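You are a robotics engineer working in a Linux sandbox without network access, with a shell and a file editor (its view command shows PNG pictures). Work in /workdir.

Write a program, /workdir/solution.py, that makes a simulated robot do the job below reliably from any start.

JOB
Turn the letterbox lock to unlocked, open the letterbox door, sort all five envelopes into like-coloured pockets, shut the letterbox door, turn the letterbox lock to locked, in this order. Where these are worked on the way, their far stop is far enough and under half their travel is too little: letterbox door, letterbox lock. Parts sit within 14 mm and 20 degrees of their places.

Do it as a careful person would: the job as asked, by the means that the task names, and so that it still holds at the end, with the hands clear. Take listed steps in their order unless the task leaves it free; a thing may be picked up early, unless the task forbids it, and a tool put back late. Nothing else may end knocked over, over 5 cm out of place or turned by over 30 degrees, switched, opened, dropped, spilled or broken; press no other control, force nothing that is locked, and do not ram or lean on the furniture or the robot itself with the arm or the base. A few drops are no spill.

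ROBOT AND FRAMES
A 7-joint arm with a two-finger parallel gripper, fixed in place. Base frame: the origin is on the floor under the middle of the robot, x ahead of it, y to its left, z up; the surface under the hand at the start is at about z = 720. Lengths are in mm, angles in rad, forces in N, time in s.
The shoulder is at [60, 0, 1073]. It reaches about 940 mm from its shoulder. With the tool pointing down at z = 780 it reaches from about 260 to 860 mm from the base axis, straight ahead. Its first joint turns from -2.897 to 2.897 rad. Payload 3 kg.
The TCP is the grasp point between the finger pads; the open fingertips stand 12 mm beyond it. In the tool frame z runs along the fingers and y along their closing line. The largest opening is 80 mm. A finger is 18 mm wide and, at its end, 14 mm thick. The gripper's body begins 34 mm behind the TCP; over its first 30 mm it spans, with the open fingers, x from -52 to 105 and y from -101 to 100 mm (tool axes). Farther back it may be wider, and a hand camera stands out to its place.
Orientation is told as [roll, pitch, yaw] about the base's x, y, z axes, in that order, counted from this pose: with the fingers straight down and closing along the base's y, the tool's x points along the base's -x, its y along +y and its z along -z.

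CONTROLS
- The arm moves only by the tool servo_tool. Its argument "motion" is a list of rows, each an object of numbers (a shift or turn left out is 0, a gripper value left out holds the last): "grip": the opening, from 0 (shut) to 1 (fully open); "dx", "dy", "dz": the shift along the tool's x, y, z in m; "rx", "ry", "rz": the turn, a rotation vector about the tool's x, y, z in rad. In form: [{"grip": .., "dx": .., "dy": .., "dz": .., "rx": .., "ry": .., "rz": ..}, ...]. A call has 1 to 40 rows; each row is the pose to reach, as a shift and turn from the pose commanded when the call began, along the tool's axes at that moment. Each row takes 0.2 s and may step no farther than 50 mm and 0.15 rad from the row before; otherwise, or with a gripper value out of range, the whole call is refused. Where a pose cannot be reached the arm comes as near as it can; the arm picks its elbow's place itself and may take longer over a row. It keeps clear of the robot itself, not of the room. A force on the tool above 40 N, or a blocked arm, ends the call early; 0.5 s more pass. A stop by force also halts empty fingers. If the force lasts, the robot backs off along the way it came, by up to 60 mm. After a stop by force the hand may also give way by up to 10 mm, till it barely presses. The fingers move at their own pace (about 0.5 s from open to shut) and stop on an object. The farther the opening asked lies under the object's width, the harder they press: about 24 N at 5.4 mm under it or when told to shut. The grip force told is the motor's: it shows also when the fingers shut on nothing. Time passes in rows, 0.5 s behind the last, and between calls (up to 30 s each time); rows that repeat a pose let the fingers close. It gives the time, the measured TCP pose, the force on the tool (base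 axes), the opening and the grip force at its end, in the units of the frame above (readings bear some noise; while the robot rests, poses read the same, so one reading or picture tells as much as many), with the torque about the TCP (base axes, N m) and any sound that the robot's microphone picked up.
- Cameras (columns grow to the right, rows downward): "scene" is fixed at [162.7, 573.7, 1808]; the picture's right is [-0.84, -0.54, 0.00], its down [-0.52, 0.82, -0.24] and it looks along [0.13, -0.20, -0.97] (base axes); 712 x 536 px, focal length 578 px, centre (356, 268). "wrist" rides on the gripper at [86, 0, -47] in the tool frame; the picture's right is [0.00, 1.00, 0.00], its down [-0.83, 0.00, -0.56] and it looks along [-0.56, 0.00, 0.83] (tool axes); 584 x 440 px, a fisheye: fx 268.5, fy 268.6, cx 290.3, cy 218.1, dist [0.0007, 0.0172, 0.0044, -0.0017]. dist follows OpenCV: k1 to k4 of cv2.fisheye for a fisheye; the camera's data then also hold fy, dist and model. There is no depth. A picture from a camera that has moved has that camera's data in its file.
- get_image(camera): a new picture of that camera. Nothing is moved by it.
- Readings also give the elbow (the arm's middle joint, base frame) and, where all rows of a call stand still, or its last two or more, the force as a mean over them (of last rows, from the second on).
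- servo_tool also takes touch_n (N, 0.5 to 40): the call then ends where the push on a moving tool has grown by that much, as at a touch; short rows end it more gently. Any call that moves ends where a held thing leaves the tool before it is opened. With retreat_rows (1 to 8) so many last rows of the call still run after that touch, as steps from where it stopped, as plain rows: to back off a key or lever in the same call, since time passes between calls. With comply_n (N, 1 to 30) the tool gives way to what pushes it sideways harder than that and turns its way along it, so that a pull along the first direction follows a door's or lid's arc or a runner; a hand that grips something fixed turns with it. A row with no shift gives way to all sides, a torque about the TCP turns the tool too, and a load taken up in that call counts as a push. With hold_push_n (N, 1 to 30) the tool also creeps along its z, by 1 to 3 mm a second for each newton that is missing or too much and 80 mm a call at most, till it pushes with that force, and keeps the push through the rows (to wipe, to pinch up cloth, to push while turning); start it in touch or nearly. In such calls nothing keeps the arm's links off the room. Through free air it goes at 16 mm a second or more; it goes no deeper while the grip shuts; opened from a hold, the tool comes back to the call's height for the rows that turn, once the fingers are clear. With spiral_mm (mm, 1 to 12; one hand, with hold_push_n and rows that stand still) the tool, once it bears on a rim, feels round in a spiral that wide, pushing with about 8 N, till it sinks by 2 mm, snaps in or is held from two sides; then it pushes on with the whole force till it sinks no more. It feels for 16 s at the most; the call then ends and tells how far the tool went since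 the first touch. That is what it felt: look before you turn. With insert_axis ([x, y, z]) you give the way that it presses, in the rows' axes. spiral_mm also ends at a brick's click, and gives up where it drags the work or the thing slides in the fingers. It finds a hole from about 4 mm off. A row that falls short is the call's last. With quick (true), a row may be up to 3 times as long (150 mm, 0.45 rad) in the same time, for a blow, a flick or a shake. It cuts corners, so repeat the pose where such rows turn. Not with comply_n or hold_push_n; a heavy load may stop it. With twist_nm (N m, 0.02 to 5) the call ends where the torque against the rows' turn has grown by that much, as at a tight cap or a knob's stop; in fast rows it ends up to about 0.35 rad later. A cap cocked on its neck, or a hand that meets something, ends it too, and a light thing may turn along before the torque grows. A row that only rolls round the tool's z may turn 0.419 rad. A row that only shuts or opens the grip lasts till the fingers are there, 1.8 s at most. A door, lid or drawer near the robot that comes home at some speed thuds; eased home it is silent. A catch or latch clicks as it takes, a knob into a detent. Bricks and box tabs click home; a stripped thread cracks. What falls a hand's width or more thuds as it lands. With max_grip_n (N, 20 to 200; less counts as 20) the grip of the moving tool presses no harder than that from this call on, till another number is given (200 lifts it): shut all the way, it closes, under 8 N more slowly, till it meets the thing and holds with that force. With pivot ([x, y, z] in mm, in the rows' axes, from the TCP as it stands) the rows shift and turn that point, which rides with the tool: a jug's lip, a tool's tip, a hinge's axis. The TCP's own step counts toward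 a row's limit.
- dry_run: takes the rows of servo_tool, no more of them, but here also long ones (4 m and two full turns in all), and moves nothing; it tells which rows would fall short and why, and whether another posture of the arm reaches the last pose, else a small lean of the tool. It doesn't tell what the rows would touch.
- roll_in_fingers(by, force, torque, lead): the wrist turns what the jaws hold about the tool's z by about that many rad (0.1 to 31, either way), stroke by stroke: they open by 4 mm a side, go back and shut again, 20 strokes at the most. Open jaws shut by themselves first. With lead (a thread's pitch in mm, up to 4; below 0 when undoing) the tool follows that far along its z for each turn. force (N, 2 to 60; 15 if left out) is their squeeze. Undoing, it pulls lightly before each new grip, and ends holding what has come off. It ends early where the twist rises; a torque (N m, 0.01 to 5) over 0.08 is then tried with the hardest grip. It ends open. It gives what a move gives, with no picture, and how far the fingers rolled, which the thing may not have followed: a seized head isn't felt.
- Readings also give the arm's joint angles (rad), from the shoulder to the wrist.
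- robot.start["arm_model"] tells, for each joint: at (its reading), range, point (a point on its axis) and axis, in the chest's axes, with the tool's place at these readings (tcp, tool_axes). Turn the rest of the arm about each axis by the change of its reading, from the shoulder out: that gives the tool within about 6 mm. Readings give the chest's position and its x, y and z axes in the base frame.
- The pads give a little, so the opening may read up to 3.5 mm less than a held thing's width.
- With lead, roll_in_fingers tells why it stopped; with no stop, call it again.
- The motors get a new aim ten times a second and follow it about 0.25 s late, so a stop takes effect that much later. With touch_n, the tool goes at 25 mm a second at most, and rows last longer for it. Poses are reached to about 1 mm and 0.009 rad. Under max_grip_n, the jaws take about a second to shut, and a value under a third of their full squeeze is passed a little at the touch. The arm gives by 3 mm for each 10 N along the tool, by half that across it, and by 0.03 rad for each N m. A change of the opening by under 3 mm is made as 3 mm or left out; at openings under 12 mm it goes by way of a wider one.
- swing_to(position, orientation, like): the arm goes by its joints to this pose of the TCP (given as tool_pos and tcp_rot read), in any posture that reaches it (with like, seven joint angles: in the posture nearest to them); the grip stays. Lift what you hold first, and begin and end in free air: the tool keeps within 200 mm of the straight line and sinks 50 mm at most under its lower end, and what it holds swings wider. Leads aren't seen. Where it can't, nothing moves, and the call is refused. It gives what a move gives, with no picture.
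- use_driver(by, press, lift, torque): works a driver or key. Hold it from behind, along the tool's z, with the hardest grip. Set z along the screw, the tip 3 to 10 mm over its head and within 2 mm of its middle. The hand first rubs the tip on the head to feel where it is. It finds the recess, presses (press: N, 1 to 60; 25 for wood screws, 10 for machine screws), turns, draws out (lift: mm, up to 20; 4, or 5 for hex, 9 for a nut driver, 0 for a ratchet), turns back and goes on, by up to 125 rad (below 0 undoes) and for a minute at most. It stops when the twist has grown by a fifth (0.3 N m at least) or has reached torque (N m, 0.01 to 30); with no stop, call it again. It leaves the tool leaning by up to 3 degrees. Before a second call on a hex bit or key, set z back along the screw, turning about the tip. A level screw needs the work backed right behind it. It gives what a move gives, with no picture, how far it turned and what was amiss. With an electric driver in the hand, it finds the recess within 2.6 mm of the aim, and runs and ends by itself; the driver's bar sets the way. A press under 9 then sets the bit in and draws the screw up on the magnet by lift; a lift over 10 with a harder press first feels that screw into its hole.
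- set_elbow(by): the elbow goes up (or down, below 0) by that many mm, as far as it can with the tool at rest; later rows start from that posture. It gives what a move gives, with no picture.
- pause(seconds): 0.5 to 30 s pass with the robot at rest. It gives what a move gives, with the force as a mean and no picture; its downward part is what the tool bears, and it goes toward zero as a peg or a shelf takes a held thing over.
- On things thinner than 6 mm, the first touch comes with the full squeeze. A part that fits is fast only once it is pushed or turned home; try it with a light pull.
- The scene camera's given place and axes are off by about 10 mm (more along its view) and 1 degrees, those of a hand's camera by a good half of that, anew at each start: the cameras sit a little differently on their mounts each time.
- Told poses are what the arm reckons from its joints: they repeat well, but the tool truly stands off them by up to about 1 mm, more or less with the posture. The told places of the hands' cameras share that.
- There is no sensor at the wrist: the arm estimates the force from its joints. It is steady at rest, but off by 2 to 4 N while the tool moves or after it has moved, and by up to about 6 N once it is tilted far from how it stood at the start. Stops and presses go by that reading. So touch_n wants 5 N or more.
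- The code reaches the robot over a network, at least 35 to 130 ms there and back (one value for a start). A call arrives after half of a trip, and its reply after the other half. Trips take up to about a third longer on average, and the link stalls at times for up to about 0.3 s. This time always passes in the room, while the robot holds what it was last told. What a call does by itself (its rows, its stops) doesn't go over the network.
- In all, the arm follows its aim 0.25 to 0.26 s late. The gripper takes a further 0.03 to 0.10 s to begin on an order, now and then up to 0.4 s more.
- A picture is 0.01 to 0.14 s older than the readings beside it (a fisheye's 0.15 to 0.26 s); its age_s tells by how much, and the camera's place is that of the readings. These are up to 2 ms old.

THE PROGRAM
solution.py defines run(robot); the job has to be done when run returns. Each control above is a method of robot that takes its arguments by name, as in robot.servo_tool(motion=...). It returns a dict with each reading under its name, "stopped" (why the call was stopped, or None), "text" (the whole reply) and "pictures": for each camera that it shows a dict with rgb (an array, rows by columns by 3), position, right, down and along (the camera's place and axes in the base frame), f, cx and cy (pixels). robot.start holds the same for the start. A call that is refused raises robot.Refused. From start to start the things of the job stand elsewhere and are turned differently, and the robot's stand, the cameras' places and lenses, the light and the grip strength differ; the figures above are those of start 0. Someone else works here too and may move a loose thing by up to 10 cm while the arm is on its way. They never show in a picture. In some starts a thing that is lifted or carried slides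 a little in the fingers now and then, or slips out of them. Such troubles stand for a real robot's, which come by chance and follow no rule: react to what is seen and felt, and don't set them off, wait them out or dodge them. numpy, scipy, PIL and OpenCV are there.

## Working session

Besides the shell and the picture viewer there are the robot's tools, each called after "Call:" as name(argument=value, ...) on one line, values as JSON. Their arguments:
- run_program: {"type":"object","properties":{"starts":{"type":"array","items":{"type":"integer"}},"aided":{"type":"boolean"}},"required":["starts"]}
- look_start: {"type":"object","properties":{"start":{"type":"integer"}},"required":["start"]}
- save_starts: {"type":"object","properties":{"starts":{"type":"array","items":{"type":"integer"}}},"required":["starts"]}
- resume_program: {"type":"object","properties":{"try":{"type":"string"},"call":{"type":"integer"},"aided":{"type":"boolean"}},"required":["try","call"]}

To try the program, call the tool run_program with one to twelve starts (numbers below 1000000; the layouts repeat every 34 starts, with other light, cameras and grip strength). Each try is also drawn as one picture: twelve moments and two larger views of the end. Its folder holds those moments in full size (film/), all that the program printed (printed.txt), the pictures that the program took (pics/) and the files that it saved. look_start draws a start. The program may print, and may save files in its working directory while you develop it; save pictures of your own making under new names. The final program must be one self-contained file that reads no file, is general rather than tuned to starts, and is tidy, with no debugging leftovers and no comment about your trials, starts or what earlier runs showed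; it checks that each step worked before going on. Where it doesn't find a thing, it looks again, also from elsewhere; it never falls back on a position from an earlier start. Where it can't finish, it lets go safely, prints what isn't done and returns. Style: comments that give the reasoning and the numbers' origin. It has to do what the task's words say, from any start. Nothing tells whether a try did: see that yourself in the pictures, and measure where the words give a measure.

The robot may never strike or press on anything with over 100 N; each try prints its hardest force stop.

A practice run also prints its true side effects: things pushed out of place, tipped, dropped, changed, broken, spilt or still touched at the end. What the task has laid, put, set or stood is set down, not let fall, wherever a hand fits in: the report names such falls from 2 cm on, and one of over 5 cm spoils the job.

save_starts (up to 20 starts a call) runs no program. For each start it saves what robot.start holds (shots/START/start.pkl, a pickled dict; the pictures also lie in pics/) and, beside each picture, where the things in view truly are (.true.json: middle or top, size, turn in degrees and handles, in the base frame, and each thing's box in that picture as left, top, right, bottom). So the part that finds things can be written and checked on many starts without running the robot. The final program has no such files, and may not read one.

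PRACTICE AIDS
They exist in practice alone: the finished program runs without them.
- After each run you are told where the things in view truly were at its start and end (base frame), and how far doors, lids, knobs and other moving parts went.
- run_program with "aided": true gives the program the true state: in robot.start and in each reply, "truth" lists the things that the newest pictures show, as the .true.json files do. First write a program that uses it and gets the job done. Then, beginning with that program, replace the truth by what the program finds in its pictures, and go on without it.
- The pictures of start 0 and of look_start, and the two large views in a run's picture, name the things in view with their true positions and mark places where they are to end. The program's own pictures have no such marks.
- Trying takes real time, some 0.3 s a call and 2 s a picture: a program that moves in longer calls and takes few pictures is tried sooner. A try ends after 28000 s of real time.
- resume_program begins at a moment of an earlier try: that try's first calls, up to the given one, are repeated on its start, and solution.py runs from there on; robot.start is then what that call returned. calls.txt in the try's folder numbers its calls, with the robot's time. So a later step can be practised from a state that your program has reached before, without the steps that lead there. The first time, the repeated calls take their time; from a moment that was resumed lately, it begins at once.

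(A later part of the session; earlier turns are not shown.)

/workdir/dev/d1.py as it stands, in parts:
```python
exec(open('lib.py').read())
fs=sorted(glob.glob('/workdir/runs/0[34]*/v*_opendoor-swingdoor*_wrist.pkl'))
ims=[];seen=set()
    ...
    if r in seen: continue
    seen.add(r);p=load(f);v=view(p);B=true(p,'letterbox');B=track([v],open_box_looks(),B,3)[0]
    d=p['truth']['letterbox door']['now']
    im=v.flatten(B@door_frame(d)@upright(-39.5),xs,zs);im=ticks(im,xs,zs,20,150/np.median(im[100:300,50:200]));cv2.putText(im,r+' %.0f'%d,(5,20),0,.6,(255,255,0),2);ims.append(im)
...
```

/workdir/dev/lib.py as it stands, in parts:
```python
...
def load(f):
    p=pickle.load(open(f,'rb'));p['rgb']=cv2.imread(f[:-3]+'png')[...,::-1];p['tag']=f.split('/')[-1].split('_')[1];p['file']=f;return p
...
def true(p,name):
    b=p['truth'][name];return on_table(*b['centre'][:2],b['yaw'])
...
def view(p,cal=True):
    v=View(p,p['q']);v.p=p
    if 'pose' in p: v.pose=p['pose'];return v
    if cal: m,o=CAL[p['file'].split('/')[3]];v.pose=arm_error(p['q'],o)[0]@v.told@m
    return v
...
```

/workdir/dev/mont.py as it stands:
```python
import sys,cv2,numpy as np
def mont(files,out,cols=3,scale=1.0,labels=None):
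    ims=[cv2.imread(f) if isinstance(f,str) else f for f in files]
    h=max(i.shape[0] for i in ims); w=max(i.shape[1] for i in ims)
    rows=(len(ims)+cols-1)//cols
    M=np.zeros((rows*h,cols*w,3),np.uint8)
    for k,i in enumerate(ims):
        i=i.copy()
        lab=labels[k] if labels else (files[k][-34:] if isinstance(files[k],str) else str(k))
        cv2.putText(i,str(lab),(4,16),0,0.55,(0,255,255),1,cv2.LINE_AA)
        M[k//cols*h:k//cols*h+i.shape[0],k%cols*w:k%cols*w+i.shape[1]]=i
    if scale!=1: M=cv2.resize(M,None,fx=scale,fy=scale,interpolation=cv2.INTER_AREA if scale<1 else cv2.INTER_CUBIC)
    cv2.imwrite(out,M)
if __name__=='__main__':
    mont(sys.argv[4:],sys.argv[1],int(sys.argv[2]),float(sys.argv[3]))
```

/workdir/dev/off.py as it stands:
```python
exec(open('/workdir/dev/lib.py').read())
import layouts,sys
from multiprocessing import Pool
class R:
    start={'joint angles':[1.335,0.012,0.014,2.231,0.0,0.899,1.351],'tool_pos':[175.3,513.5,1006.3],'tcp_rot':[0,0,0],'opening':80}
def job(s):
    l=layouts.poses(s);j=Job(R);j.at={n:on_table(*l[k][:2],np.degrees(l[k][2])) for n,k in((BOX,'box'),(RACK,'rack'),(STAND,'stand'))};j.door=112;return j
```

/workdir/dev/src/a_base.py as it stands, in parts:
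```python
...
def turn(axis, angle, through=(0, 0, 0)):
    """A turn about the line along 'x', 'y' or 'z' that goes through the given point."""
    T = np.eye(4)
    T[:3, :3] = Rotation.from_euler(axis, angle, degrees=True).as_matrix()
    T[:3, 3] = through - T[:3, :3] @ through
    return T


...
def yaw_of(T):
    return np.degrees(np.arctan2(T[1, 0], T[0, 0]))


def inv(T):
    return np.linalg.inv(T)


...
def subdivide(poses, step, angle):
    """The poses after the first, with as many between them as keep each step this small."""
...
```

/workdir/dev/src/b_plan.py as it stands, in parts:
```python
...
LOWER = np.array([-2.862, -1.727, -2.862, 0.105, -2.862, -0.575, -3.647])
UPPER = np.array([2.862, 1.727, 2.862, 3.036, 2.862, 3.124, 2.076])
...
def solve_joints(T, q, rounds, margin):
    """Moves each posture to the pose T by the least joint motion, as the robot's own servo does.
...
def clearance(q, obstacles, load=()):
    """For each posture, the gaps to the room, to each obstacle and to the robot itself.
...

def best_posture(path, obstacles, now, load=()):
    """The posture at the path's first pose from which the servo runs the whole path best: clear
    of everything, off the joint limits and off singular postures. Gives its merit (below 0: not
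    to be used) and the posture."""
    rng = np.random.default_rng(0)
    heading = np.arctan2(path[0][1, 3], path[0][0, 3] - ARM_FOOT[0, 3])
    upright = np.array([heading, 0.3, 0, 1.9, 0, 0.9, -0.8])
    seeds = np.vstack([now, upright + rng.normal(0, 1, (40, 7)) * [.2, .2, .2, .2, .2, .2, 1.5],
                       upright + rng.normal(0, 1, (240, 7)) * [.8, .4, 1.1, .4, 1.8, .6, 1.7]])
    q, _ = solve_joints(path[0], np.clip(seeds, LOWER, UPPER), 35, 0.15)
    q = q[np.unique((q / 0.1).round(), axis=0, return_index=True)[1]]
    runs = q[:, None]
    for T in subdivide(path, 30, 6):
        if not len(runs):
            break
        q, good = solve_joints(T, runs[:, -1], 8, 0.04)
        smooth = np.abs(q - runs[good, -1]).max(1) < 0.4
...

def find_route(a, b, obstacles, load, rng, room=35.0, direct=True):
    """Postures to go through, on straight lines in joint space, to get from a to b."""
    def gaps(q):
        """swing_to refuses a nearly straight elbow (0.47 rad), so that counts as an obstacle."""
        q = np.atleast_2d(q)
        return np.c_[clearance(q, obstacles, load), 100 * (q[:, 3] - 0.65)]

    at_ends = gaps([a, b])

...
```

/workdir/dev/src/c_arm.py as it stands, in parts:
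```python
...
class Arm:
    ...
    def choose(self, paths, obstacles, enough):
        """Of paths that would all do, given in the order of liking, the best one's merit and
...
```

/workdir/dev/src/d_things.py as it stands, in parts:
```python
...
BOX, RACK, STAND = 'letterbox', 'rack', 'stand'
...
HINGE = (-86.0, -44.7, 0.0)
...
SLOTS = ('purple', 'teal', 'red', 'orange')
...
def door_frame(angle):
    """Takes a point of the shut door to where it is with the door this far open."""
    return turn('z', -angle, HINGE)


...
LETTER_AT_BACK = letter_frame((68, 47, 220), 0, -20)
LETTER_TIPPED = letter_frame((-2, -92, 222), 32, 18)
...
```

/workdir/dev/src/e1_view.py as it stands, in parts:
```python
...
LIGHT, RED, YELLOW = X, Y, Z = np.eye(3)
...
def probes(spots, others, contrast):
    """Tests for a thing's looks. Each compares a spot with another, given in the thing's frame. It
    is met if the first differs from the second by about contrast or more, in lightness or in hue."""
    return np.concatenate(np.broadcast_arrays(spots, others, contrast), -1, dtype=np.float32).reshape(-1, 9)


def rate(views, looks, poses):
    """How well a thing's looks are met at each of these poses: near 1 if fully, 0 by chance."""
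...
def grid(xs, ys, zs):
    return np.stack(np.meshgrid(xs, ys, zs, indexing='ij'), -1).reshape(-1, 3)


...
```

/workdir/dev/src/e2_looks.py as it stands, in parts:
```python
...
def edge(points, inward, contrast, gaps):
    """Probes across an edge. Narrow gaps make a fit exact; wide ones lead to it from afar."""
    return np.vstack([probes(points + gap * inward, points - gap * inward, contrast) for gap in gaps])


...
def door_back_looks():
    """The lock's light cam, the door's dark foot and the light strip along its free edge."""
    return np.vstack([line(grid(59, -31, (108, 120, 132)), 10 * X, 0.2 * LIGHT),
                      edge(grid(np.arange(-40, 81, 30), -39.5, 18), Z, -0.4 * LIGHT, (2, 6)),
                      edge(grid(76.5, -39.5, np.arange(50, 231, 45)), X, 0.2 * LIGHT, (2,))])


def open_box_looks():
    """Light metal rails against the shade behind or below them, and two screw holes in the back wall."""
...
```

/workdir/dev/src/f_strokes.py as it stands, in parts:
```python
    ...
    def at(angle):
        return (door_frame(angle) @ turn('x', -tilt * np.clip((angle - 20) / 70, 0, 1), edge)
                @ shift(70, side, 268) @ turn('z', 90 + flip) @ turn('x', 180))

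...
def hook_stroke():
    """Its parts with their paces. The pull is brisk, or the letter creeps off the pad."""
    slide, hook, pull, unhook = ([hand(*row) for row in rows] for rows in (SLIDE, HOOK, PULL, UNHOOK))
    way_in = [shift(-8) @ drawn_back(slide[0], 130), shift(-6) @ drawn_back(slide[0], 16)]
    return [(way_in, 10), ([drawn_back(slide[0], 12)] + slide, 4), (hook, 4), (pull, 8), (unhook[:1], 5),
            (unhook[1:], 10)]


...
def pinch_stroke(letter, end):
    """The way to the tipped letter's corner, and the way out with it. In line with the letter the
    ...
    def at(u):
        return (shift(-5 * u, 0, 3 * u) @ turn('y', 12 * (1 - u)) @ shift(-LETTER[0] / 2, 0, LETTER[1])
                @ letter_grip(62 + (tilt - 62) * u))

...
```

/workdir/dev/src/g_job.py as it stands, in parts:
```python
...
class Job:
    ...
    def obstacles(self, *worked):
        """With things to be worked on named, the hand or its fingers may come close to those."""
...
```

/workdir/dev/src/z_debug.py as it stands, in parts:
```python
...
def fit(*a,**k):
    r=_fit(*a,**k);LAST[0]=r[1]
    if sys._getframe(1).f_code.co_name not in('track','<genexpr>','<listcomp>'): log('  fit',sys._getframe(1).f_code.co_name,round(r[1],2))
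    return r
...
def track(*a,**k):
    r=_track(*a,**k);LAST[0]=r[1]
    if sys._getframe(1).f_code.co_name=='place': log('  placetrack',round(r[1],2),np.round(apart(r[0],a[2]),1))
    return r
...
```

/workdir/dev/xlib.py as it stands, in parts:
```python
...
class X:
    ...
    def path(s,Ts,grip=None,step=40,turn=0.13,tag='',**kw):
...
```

View /workdir/dev/m1.png

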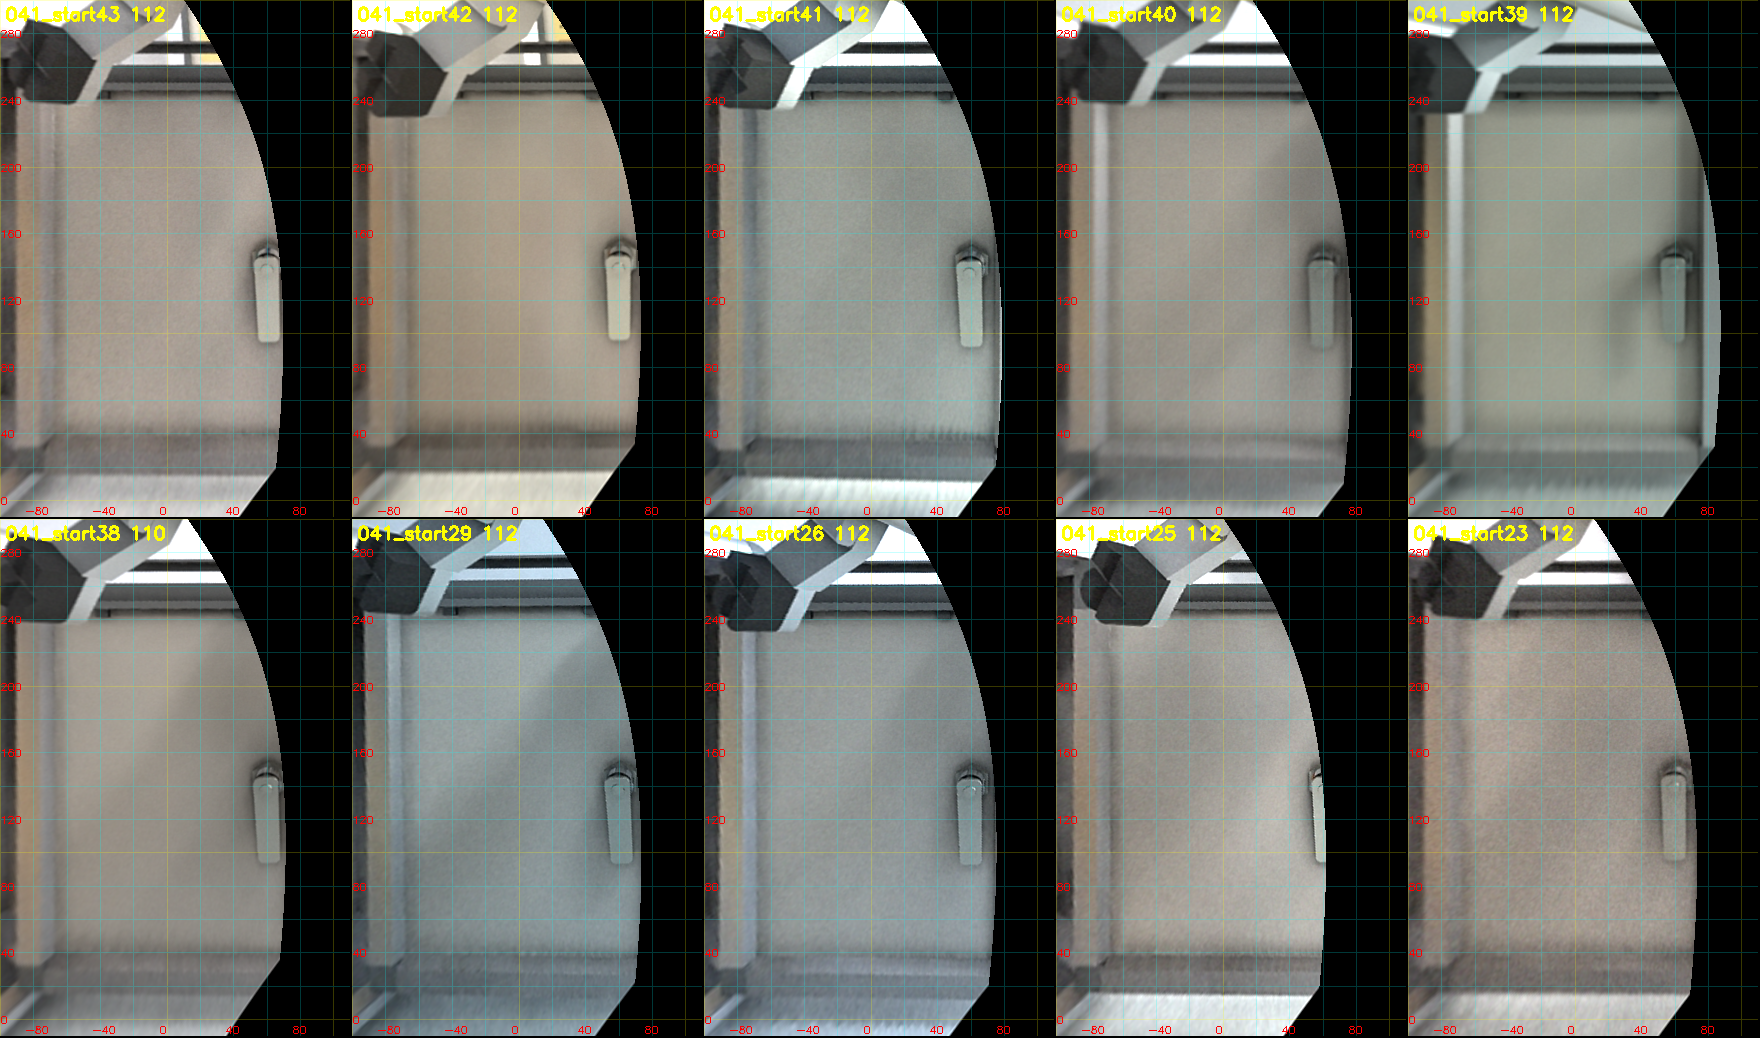

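```bash
cd /workdir/dev; cat > d2.py <<'E'
exec(open('lib.py').read())
fs=sorted(glob.glob('/workdir/runs/0[34]*/v*_opendoor-swingdoor*_wrist.pkl'))+sorted(glob.glob('/workdir/runs/03[1-3]*/v*_opendoor*_wrist.pkl'))
def new():
    body=grid((57,62),-37,150)
    return np.vstack([probes(body,body+d,-0.5*LIGHT) for d in (-14*X,12*Z,-12*Z+6*Y)]+[
      probes(grid(55,-31,(108,120,132)),grid(49,-31,(108,120,132)),0.2*LIGHT),
      edge(grid(np.arange(-20,41,20),-39.5,243),Z,-0.7*LIGHT,(1.5,4)),
      edge(grid(np.arange(-40,61,30),-39.5,40),-Z,-0.2*LIGHT,(5,))])
seen=set()
for f in fs[::-1]:
    r=f.split('/')[3]
    p=load(f);d=p['truth']['letterbox door']['now']
    if r in seen or d<100 or p['door']<100: continue
    seen.add(r);v=view(p);B=true(p,'letterbox');B=track([v],open_box_looks(),B,3)[0]
    o=f'{r} {d:.0f}'
    for L in(door_back_looks(),new()):
        D,q=fit([v],L,B@door_frame(90),(0,0,0,0,0,25),300,HINGE)
        w=rate([v],L,np.array([B@door_frame(a) for a in np.arange(65,d-8)])).max()
        o+=f' | {yaw_of(inv(D)@B)-d:5.1f} q{q:.2f} wrong{w:.2f}'
    print(o)
E
python d2.py
```

```text
033_start66 112 |  -2.0 q0.54 wrong0.18 |   2.2 q0.89 wrong0.26
033_start38 112 |  -2.4 q0.37 wrong0.16 |   3.0 q0.77 wrong0.21
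033_start37 112 |  -0.4 q0.63 wrong0.10 |   3.0 q0.86 wrong0.21
033_start36 112 |  -1.6 q0.59 wrong0.14 |   2.9 q0.85 wrong0.27
033_start35 112 |   1.1 q0.66 wrong0.23 |   3.0 q0.68 wrong0.52
033_start34 112 |  -2.0 q0.45 wrong0.18 |   2.9 q0.81 wrong0.44
033_start33 112 |  -2.6 q0.37 wrong0.15 |   3.0 q0.82 wrong0.39
033_start31 112 |   1.1 q0.77 wrong0.13 |   3.0 q0.83 wrong0.36
033_start30 112 |  -1.9 q0.57 wrong0.17 |   3.0 q0.80 wrong0.34
033_start29 112 |  -1.9 q0.46 wrong0.20 |   3.0 q0.85 wrong0.22
033_start25 112 |   0.9 q0.45 wrong0.09 |   3.0 q0.63 wrong0.41
033_start23 112 |  -1.5 q0.61 wrong0.23 |   3.0 q0.89 wrong0.27
032_start28 112 |   0.0 q0.48 wrong0.18 |   0.5 q0.75 wrong0.21
032_start27 112 |  -0.0 q0.39 wrong0.17 |   3.0 q0.62 wrong0.35
032_start26 112 |  -1.6 q0.45 wrong0.21 |   3.0 q0.87 wrong0.35
032_start25 112 |  -0.5 q0.47 wrong0.08 |   2.8 q0.63 wrong0.37
032_start24 112 |  -1.6 q0.63 wrong0.20 |   2.6 q0.87 wrong0.35
032_start23 112 |  -1.5 q0.60 wrong0.24 |   3.0 q0.88 wrong0.26
031_start22 112 |   0.4 q0.78 wrong0.21 |   1.0 q0.80 wrong0.41
041_start43 112 |  -1.2 q0.62 wrong0.14 |   3.0 q0.85 wrong0.41
041_start42 112 |  -0.2 q0.64 wrong0.10 |   0.4 q0.87 wrong0.31
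041_start41 112 |  -2.1 q0.68 wrong0.25 |   1.9 q0.88 wrong0.35
041_start40 112 |  -2.9 q0.30 wrong0.21 |   2.0 q0.82 wrong0.30
041_start39 112 |  -3.0 q0.51 wrong0.26 |   3.0 q0.70 wrong0.33
041_start38 110 |  -1.2 q0.47 wrong0.14 |   3.0 q0.89 wrong0.28
041_start29 112 |  -2.9 q0.40 wrong0.19 |   2.5 q0.90 wrong0.39
041_start26 112 |  -2.2 q0.45 wrong0.19 |   2.5 q0.84 wrong0.35
041_start25 112 |  -0.8 q0.48 wrong0.08 |   3.0 q0.62 wrong0.38
041_start23 112 |  -1.3 q0.61 wrong0.19 |   3.0 q0.86 wrong0.30
```

```bash
cd /workdir/dev; cat > d2.py <<'E'
exec(open('lib.py').read())
fs=sorted(glob.glob('/workdir/runs/0[34]*/v*_opendoor-swingdoor*_wrist.pkl'))+sorted(glob.glob('/workdir/runs/03[1-3]*/v*_opendoor*_wrist.pkl'))
def new(by,cx,hz,fz):
    body=grid((57,62),by,150)
    return np.vstack([probes(body,body+d,-0.5*LIGHT) for d in (-14*X,12*Z,-12*Z)]+[
      edge(grid(cx,by,(108,120,132)),X,0.2*LIGHT,(2.5,)),
      edge(grid(np.arange(-20,41,20),by,hz),Z,-0.7*LIGHT,(1.5,4)),
      edge(grid(np.arange(-40,61,30),by,fz),-Z,-0.2*LIGHT,(5,))])
seen=set();D=[]
if not os.path.exists('d2.pkl'):
  for f in fs[::-1]:
    r=f.split('/')[3]
    p=load(f);d=p['truth']['letterbox door']['now']
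    if r in seen or d<100 or p['door']<100: continue
    seen.add(r);v=view(p);B=true(p,'letterbox');B=track([v],open_box_looks(),B,3)[0];D.append((f,B,d))
  pickle.dump(D,open('d2.pkl','wb'))
D=[(view(load(f)),B,d) for f,B,d in pickle.load(open('d2.pkl','rb'))]
A=np.arange(65,121,.5)
for prm in[(-39.5,53,243,40),(-39.5,54,243,40),(-39.5,53,242,40),(-41,53,243,40),(-39.5,53,243,38),(-39.5,53,242,38)]:
    L=new(*prm);o=[]
    for v,B,d in D:
        q=rate([v],L,np.array([B@door_frame(a) for a in A]));o.append((A[q.argmax()]-d,q.max(),q[A<d-8].max()))
    o=np.array(o);print(prm,'err %.1f %.1f %.1f  q min %.2f med %.2f wrong max %.2f'%(o[:,0].min(),o[:,0].mean(),o[:,0].max(),o[:,1].min(),np.median(o[:,1]),o[:,2].max()))
E
python d2.py; grep -n "TROUBLE\|way \|measure" ../runs/041_start43/log.txt | tail -20 | cut -c1-160
```

```text
(-39.5, 53, 243, 40) err 0.0 2.5 5.5  q min 0.64 med 0.85 wrong max 0.48
(-39.5, 54, 243, 40) err 0.0 1.9 6.0  q min 0.61 med 0.81 wrong max 0.48
(-39.5, 53, 242, 40) err 0.0 2.3 5.5  q min 0.65 med 0.89 wrong max 0.53
(-41, 53, 243, 40) err -0.5 1.7 4.5  q min 0.64 med 0.86 wrong max 0.46
(-39.5, 53, 243, 38) err 0.0 3.1 6.5  q min 0.62 med 0.85 wrong max 0.48
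(-39.5, 53, 242, 38) err -2.0 2.5 6.5  q min 0.65 med 0.88 wrong max 0.53
136:TROUBLE take_card.locate.views_of measure the stand is not seen 0.26
138:TROUBLE take_card.locate.views_of measure the stand is not seen 0.21
140:TROUBLE take_card.locate.views_of measure the stand is not seen 0.3
141:TROUBLE take_card locate the stand is not seen 0.3
143:TROUBLE take_card.locate.views_of measure the stand is not seen 0.25
145:TROUBLE take_card.locate.views_of measure the stand is not seen 0.21
147:TROUBLE take_card.locate.views_of measure the stand is not seen 0.3
148:TROUBLE take_card locate the stand is not seen 0.3
150:TROUBLE take_card.locate.views_of measure the stand is not seen 0.25
152:TROUBLE take_card.locate.views_of measure the stand is not seen 0.22
154:TROUBLE take_card.locate.views_of measure the stand is not seen 0.3
155:TROUBLE take_card locate the stand is not seen 0.3
157:  measure letterbox q0.86 moved 3.1 err[2.1 4.2 0. ] 0.4 door 112.0
161:TROUBLE take_letter enter the letterbox is out of reach 0.22
163:  measure letterbox q0.86 moved 0.5 err[ 1.8  4.4 -0.1] 0.3 door 112.0
167:TROUBLE take_letter enter the letterbox is out of reach 0.21
169:  measure letterbox q0.87 moved 2.7 err[0.6 3.5 0.3] -0.4 door 112.0
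173:TROUBLE take_letter enter the letterbox is out of reach 0.21
175:  measure letterbox q0.86 moved 2.0 err[1.2 3.7 0.6] 0.4 door 112.0
179:TROUBLE take_letter enter the letterbox is out of reach 0.23
```

```bash
cd /workdir/dev; grep -v "stand\|^look.*takecard" ../runs/041_start43/log.txt | cut -c1-190 | sed -n '12,200p' | grep -v "fit see_key" | head -80; cat z1.py
```

```text
look v03_calibrate t26 op80.1 box[409.0, 654.0, 866.0] -25.0 0 door 0.0 lock 0.0
look v04_calibrate t30 op80.1 box[409.0, 654.0, 866.0] -25.0 0 door 0.0 lock 0.0
look v05_calibrate t33 op80.1 box[409.0, 654.0, 866.0] -25.0 0 door 0.0 lock 0.0
look v06_calibrate t43 op80.1 box[409.0, 654.0, 866.0] -25.0 0 door 0.0 lock 0.0
look v07_calibrate t55 op80.1 box[409.0, 654.0, 866.0] -25.0 0 door 0.0 lock 0.0
look v08_calibrate t57 op80.1 box[409.0, 654.0, 866.0] -25.0 0 door 0.0 lock 0.0
look v09_calibrate t70 op80.1 box[409.0, 654.0, 866.0] -25.0 0 door 0.0 lock 0.0
  fit calibrate 0.8
  calibrate err[ 0.6  3.1 -0.6] 0.5 mount[-2.9 -2.1  7.5] offs[ 0.  -0.1  0.3 -0.4 -0.3 -0.8  0. ]
look v10_locate-viewsof t83 op80.1 box[409.0, 654.0, 866.0] -25.0 0 door 0.0 lock 0.0
  measure rack q0.73 moved 5.1 err[-3.3 -1.1  0. ] -0.3 door 0.0
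look v11_locate-viewsof t92 op80.1 box[409.0, 654.0, 866.0] -25.0 0 door 0.0 lock 0.0
look v12_setlock-locate-viewsof t105 op80.1 box[409.0, 654.0, 866.0] -25.0 0 door 0.0 lock 0.0
  measure letterbox q0.86 moved 0.6 err[ 0.7  2.9 -0.6] 0.3 door 0.0
  enter set_lock 0
look v13_setlock-seekey t117 op80.1 box[409.0, 654.0, 866.0] -25.0 0 door 0.0 lock 0.0
  measure letterbox q0.73 moved 1.5 err[ 0.6  2.6 -0.2] 0.9 door 0.0
  see_key out 0.0 key 0.1
  work_key t140 op24.1 box[410.0, 655.0, 866.0] -24.0 0 door 0.3 lock 87.9
look v14_setlock-seekey t143 op79.4 box[410.0, 655.0, 866.0] -24.0 0 door 0.3 lock 87.9
  measure letterbox q0.78 moved 1.5 err[ 0.5  2.1 -0.8] 0.1 door 0.0
  see_key out 0.0 key 88.9
look v15_setlock-locate-viewsof t148 op79.4 box[410.0, 655.0, 866.0] -24.0 0 door 0.3 lock 87.9
  measure letterbox q0.85 moved 1.2 err[ 1.1  2.2 -0.4] -0.3 door 0.0
  enter open_door 0
look v16_opendoor-seekey t153 op79.4 box[410.0, 655.0, 866.0] -24.0 0 door 0.3 lock 87.9
  measure letterbox q0.77 moved 0.7 err[ 1.3  1.8 -0.4] -0.2 door 0.0
  see_key out 0.0 key 87.9
  work_key t168 op23.4 box[410.0, 654.0, 866.0] -24.0 0 door 30.5 lock 87.9
look v17_opendoor-seekey t171 op79.8 box[410.0, 654.0, 866.0] -24.0 0 door 30.5 lock 87.9
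  measure letterbox q0.61 moved 1.4 err[ 1.9  3.  -0.6] -0.5 door 30.0
  see_key out 0.0 key 87.9
  enter open_door.swing_door 0
look v18_opendoor-swingdoor-locate-viewsof t215 op79.8 box[410.0, 654.0, 866.0] -24.0 0 door 112.0 lock 87.9
  measure letterbox q0.88 moved 1.2 err[ 0.9  3.3 -0. ] -0.6 door 112.0
  fit swing_door 0.62
  swing_door t215 op79.8 box[410.0, 654.0, 866.0] -24.0 0 door 112.0 lock 87.9
  choose_side 1
  enter take_card 0
  fit take_card 0.67
  way red 3.3 (0, (0, 12.5, 0))
  enter place 0
look v21_place t270 op1.8 box[410.0, 654.0, 866.0] -24.0 0 door 112.0 lock 87.9
  placetrack 0.54 [2.4 0.1]
look v22_inpocket-viewsof t297 op80.1 box[410.0, 654.0, 866.0] -24.0 0 door 112.0 lock 87.9
  measure rack q0.67 moved 0.4 err[-3.7 -1.2  0. ] -0.3 door 112.0
  fit in_pocket 0.92
look v59_takeletter-locate-viewsof t522 op80.1 box[410.0, 654.0, 866.0] -24.0 0 door 112.0 lock 87.9
  measure letterbox q0.86 moved 3.1 err[2.1 4.2 0. ] 0.4 door 112.0
  fit see_letter 0.88
  fit see_letter 0.22
  see_letter False corner[ 68.7  40.1 219.5] err[-1.2  0.3 -3.9] tilt 70 lean -21.2 slew -0.1
TROUBLE take_letter enter the letterbox is out of reach 0.22
look v60_takeletter-locate-viewsof t526 op80.1 box[410.0, 654.0, 866.0] -24.0 0 door 112.0 lock 87.9
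  measure letterbox q0.86 moved 0.5 err[ 1.8  4.4 -0.1] 0.3 door 112.0
  fit see_letter 0.88
  fit see_letter 0.21
  see_letter False corner[ 68.4  41.  219.9] err[-1.4  0.1 -4.3] tilt 70 lean -21.4 slew -0.9
TROUBLE take_letter enter the letterbox is out of reach 0.21
look v61_takeletter-locate-viewsof t531 op80.1 box[410.0, 654.0, 866.0] -24.0 0 door 112.0 lock 87.9
  measure letterbox q0.87 moved 2.7 err[0.6 3.5 0.3] -0.4 door 112.0
  fit see_letter 0.88
  fit see_letter 0.21
  see_letter False corner[ 68.8  36.8 219.8] err[-0.5  1.3 -3.7] tilt 70 lean -19.7 slew 1.2
TROUBLE take_letter enter the letterbox is out of reach 0.21
look v62_takeletter-locate-viewsof t535 op80.1 box[410.0, 654.0, 866.0] -24.0 0 door 112.0 lock 87.9
  measure letterbox q0.86 moved 2.0 err[1.2 3.7 0.6] 0.4 door 112.0
  fit see_letter 0.88
  fit see_letter 0.23
  see_letter False corner[ 67.8  36.5 220.5] err[-1.1  1.1 -5.6] tilt 70 lean -20.3 slew 0.8
TROUBLE take_letter enter the letterbox is out of reach 0.23
END t535 op80.1 box[410.0, 654.0, 866.0] -24.0 0 door 112.0 lock 87.9 cpu 69
exec(open('off.py').read())
def f(s):
    j=job(s);t=time.process_time();j.choose_side();o=f'{s}:{j.side:+d} {time.process_time()-t:.0f}s'
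    for k,c in enumerate(POCKETS[1:]):
        j.in_rack=list(POCKETS[1:k+1]);j.untaken=list(POCKETS[k+1:])+['brown'];best=0
        for n,g in enumerate(CARD_GRIPS):
            m=min(j.arm.choose([draw_stroke(j.at[STAND]@card_in_slot(c)@turn('z',f),g) for f in(0,180)],j.obstacles(STAND),3.6)[0],j.best_way_in(c,[g])[0])-abs(g[0,3])/200
            if m>best: best=m;bn=n
            if m>2.6: break
        o+=' %.1f'%best+(f'/{bn}' if best and bn else '')
    j.in_rack=list(SLOTS);j.untaken=[]
    return o+' b%.1f'%j.best_way_in('brown',[letter_grip(t) for t in LETTER_TILTS])[0]
with Pool(2) as p: print(' | '.join(p.map(f,range(34))))
```

```bash
cd /workdir/dev; cat > z3.py <<'E'
exec(open('off.py').read())
def f(s):
    j=job(s);B0=j.at[BOX];o=f'{s:2d} yaw{yaw_of(B0):4.0f} rel{yaw_of(B0)+90-np.degrees(np.arctan2(B0[1,3],B0[0,3]-60)):4.0f} r{np.hypot(B0[1,3],B0[0,3]-60):4.0f}'
    j.in_rack=list(SLOTS);j.untaken=['brown'];j.side=1
    hook=[T for poses,_ in hook_stroke() for T in poses]
    ends = ((80, -140, 130), (120, -135, 150), (60, -140, 60))
    H=[];P=[]
    for dy in(-4,-2,0,2,4):
        B=j.at[BOX]=B0@turn('z',dy);j.letter=LETTER_AT_BACK
        H.append(best_posture(B@np.array(hook),j.obstacles(BOX),j.arm.joints)[0])
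        j.letter=LETTER_TIPPED
        P.append(j.arm.choose([B@np.array(sum(pinch_stroke(j.letter,e),[])) for e in ends],j.obstacles(BOX),3.3)[0])
    return o+f' hook{np.array(H)} pinch{np.array(P)}'
with Pool(2) as p: print('\n'.join(p.map(f,range(34))))
E
time python z3.py
```

```text
 0 yaw -67 rel -40 r 706 hook[3.  3.  3.1 3.1 3.1] pinch[4.2 4.2 4.1 4.2 4.2]
 1 yaw -41 rel -17 r 767 hook[3.6 3.6 3.6 3.6 3.6] pinch[4.  3.8 3.8 3.9 3.9]
 2 yaw -54 rel -32 r 777 hook[3.6 3.6 3.6 3.6 3.6] pinch[4.2 4.2 4.2 4.1 4.1]
 3 yaw -34 rel  -3 r 684 hook[2.5 2.4 2.3 2.1 1.4] pinch[3.3 3.3 3.3 3.3 3.2]
 4 yaw -68 rel -45 r 779 hook[3.4 3.5 3.5 3.6 3.6] pinch[4.2 4.2 4.2 4.2 4.2]
 5 yaw -79 rel -47 r 748 hook[3.1 3.2 3.3 3.3 3.3] pinch[4.2 4.2 4.2 4.2 4.2]
 6 yaw -73 rel -51 r 786 hook[3.3 3.3 3.4 3.5 3.5] pinch[4.3 4.3 4.2 4.2 4.2]
 7 yaw -57 rel -30 r 641 hook[2.8 2.8 2.8 2.8 2.8] pinch[3.5 3.5 3.5 3.5 3.6]
 8 yaw -27 rel  -6 r 610 hook[2.7 2.7 2.7 2.8 2.8] pinch[3.7 3.6 3.5 3.4 3.2]
 9 yaw -25 rel   3 r 741 hook[3.6 3.6 3.6 3.4 3.1] pinch[3.6 3.6 3.4 3.5 3.3]
10 yaw -28 rel   7 r 658 hook[3.3 3.4 3.4 3.3 3.1] pinch[3.2 3.2 3.5 3.6 3.7]
11 yaw -20 rel   7 r 657 hook[3.3 3.4 3.4 3.4 3.2] pinch[3.2 3.2 3.2 3.3 3.4]
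12 yaw -58 rel -25 r 680 hook[2.9 2.9 2.9 3.  3. ] pinch[3.7 3.7 3.6 3.7 3.3]
13 yaw -56 rel -23 r 675 hook[2.8 2.9 2.9 2.9 3. ] pinch[3.7 3.6 3.7 3.8 3.3]
14 yaw -11 rel  15 r 722 hook[2.8 3.  3.  2.9 2.8] pinch[3.1 3.3 3.5 3.7 4. ]
15 yaw -30 rel   0 r 661 hook[3.1 3.2 3.2 3.3 3.4] pinch[3.3 3.3 3.4 3.2 3.2]
16 yaw -38 rel  -8 r 756 hook[ 3.4  3.2  3.   2.7 -6.8] pinch[3.9 3.8 3.8 3.8 3.7]
17 yaw -65 rel -39 r 774 hook[3.5 3.5 3.5 3.6 3.6] pinch[4.2 4.2 4.2 4.2 4.2]
18 yaw -18 rel  10 r 691 hook[3.3 3.3 3.1 2.7 2.7] pinch[3.2 3.2 3.1 3.1 3.3]
19 yaw -63 rel -34 r 799 hook[3.7 3.7 3.7 3.7 3.7] pinch[4.2 4.2 4.2 4.2 4.2]
20 yaw -54 rel -32 r 741 hook[3.3 3.4 3.4 3.4 3.4] pinch[4.2 4.1 4.1 4.1 4.1]
21 yaw -29 rel  -0 r 707 hook[2.9 2.9 2.9 2.8 2.8] pinch[3.3 3.3 3.2 3.2 3.2]
22 yaw -22 rel   6 r 740 hook[3.3 2.7 2.6 2.5 2.4] pinch[3.3 3.5 3.4 3.3 3.3]
23 yaw -45 rel -19 r 789 hook[3.7 3.7 3.7 3.7 3.7] pinch[4.1 4.1 4.1 4.1 4.1]
24 yaw -52 rel -26 r 739 hook[3.4 3.4 3.4 3.4 3.4] pinch[4.1 4.1 4.  3.8 3.8]
25 yaw -31 rel   5 r 740 hook[3.6 3.6 3.2 2.7 2.5] pinch[3.6 3.6 3.5 3.6 3.8]
26 yaw -70 rel -44 r 784 hook[3.5 3.5 3.6 3.6 3.6] pinch[4.2 4.2 4.2 4.2 4.2]
27 yaw -69 rel -43 r 770 hook[3.4 3.4 3.5 3.5 3.5] pinch[4.2 4.2 4.2 4.2 4.2]
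28 yaw -48 rel -13 r 644 hook[2.7 2.7 2.7 2.8 3. ] pinch[3.8 3.8 3.8 3.6 3.5]
29 yaw -73 rel -46 r 752 hook[3.2 3.3 3.3 3.3 3.3] pinch[4.2 4.2 4.2 4.2 4.2]
30 yaw -51 rel -21 r 748 hook[3.5 3.5 3.5 3.5 3.5] pinch[4.  3.9 3.8 3.7 3.7]
31 yaw -10 rel  12 r 782 hook[3.1 3.  2.9 2.8 2.7] pinch[3.7 3.8 3.8 3.8 3.8]
32 yaw-114 rel -45 r 705 hook[2.9 2.9 2.9 3.  3. ] pinch[4.2 4.2 4.2 4.1 4.1]
33 yaw-122 rel -50 r 687 hook[3.3 3.1 2.7 2.7 2.8] pinch[4.2 4.2 4.2 4.2 4.1]
real	0m32.602s
user	0m57.161s
sys	0m1.112s
```

```bash
cd /workdir/dev; cat > z4.py <<'E'
exec(open('off.py').read())
p=load(glob.glob('/workdir/runs/041_start43/v60*.pkl')[0])
j=job(9);print(j.at[BOX][:3,3],p['at'][BOX][:3,3],yaw_of(p['at'][BOX]));j.at=p['at'];j.side=1
hook=np.array([T for poses,_ in hook_stroke() for T in poses])
for un,ir in((['brown'],list(SLOTS)),(p['untaken'],['red'])):
  j.untaken=un;j.in_rack=ir
  for now in(j.arm.joints,p['q']):
    m,q=best_posture(j.at[BOX]@hook,j.obstacles(BOX),now);print(un,round(m,2),q)
    if q is not None:
        Q=[q]
        for T in subdivide(j.at[BOX]@hook,30,6): Q.append(solve_joints(T,Q[-1][None],8,.04)[0][0])
        print(clearance(np.array(Q),j.obstacles(BOX)).min(0))
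E
python z4.py
```

```text
[409. 654. 720.] [413.6 657.  720. ] -23.59992017385052
['brown'] 3.4 [ 0.2  0.6  0.9  2.1 -2.2  0.6  0.4]
[185.3  45.1  29.4  96.8  44.9  57.8  42.8  82.8 171.8 144.3 133.4 119.6 100.6  87.9  68.5  54.9  38.1 124.4 160.8 137.2]
['brown'] 3.5 [ 0.2  0.6  0.9  2.1 -2.2  0.6  0.4]
[185.3  45.1  29.4  96.8  44.9  57.8  42.8  82.8 171.8 144.3 133.4 119.6 100.6  87.9  68.5  54.9  38.1 124.4 160.8 137.2]
['brown', 'purple', 'orange', 'teal'] -26.71 [ 0.4  0.5  0.7  2.1 -2.2  0.5  0.5]
[185.3  45.1  29.5  96.8  50.6  57.8  42.8  82.8 171.8 144.3 133.4 119.6  87.9  54.9 124.4   7.3 -15.1 -18.2 162.4 136.6]
['brown', 'purple', 'orange', 'teal'] -26.62 [ 0.4  0.5  0.7  2.1 -2.2  0.5  0.5]
[185.3  45.1  29.5  96.8  50.6  57.8  42.8  82.8 171.8 144.3 133.4 119.6  87.9  54.9 124.4   7.3 -15.1 -18.2 162.4 136.6]
```

```bash
cd /workdir/dev; cat > z4.py <<'E'
exec(open('off.py').read())
hook=np.array([T for poses,_ in hook_stroke() for T in poses])
src=open('src/b_plan.py').read();a=src.index('def best_posture');b=src.index('def find_route')
exec(src[a:b].replace('best_posture','bp2').replace('(240, 7)','(2400, 7)'))
for s in(3,16,22,25):
  j=job(s);j.side=1;j.untaken=['brown'];j.in_rack=list(SLOTS);B0=j.at[BOX]
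  for dy in(0,4,7):
    j.at[BOX]=B0@turn('z',dy)
    for F in(best_posture,bp2):
      m,q=F(j.at[BOX]@hook,j.obstacles(BOX),j.arm.joints);o=f'{s} {dy} {m:.2f} {q}'
      if q is not None:
        Q=[q]
        for T in subdivide(j.at[BOX]@hook,30,6): Q.append(solve_joints(T,Q[-1][None],8,.04)[0][0])
        Q=np.array(Q);c=clearance(Q,j.obstacles(BOX)).min(0);mg=np.minimum(Q-LOWER,UPPER-Q).min(0);o+=f' gap {c.min():.0f}@{c.argmin()}/{len(c)} margin {mg.min():.2f}@{mg.argmin()}'
      print(o)
E
python z4.py
```

```text
3 0 2.25 [-0.4  1.5  1.5  2.5 -2.5  1.5 -0. ] gap 15@16/20 margin 0.04@1
3 0 2.32 [-0.3  1.2  1.4  2.4 -2.4  1.3  0.2] gap 13@16/20 margin 0.07@1
3 4 1.41 [-0.4  1.5  1.4  2.5 -2.6  1.4 -0.1] gap 3@15/20 margin 0.04@1
3 4 1.72 [-0.4  1.1  1.4  2.4 -2.4  1.2  0.1] gap 3@15/20 margin 0.12@1
3 7 -15.53 [-0.5  1.5  1.4  2.5 -2.6  1.3 -0.2] gap -6@15/20 margin 0.04@1
3 7 -15.40 [-0.4  1.   1.4  2.4 -2.4  1.   0.2] gap -7@16/20 margin 0.20@1
16 0 2.96 [ 0.   0.8  1.1  2.1 -2.1  1.   0.3] gap 12@16/20 margin 0.26@4
16 0 2.96 [ 0.1  0.8  1.1  2.1 -2.1  1.   0.3] gap 12@16/20 margin 0.26@4
16 4 -6.84 [ 0.   0.8  1.1  2.1 -2.2  1.   0.3] gap 1@16/20 margin 0.29@4
16 4 -6.84 [ 0.   0.8  1.1  2.1 -2.2  0.9  0.3] gap 1@16/20 margin 0.28@4
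16 7 -15.55 [ 0.1  0.7  1.   2.1 -2.2  0.8  0.3] gap -7@16/20 margin 0.29@4
16 7 -15.53 [ 0.1  0.7  0.9  2.1 -2.2  0.8  0.4] gap -7@16/20 margin 0.27@4
22 0 2.56 [-0.2  1.   1.2  2.2 -2.3  0.9  0.1] gap 22@16/20 margin 0.22@1
22 0 2.63 [-0.2  1.1  1.3  2.2 -2.4  0.9  0. ] gap 22@16/20 margin 0.14@1
22 4 2.41 [-0.2  1.   1.3  2.2 -2.4  0.8  0. ] gap 13@16/20 margin 0.19@1
22 4 2.42 [-0.2  1.1  1.3  2.2 -2.4  0.9 -0. ] gap 13@16/20 margin 0.15@1
22 7 2.16 [-0.2  1.1  1.3  2.2 -2.4  0.8 -0. ] gap 8@16/20 margin 0.16@1
22 7 2.17 [-0.2  1.1  1.3  2.2 -2.4  0.8 -0.1] gap 8@16/20 margin 0.15@1
25 0 3.23 [ 0.1  0.6  0.9  2.1 -2.2  0.6  0.4] gap 22@12/20 margin 0.24@5
25 0 3.24 [ 0.   0.6  0.9  2.1 -2.3  0.6  0.4] gap 22@12/20 margin 0.24@5
25 4 2.48 [-0.3  1.   1.2  2.2 -2.4  0.8  0.1] gap 17@8/20 margin 0.20@1
25 4 2.52 [-0.3  1.1  1.3  2.2 -2.4  0.9  0. ] gap 17@8/20 margin 0.15@1
25 7 2.25 [-0.3  1.   1.3  2.2 -2.4  0.8  0. ] gap 9@8/20 margin 0.19@1
25 7 2.25 [-0.3  1.1  1.3  2.2 -2.4  0.8 -0. ] gap 9@8/20 margin 0.17@1
```

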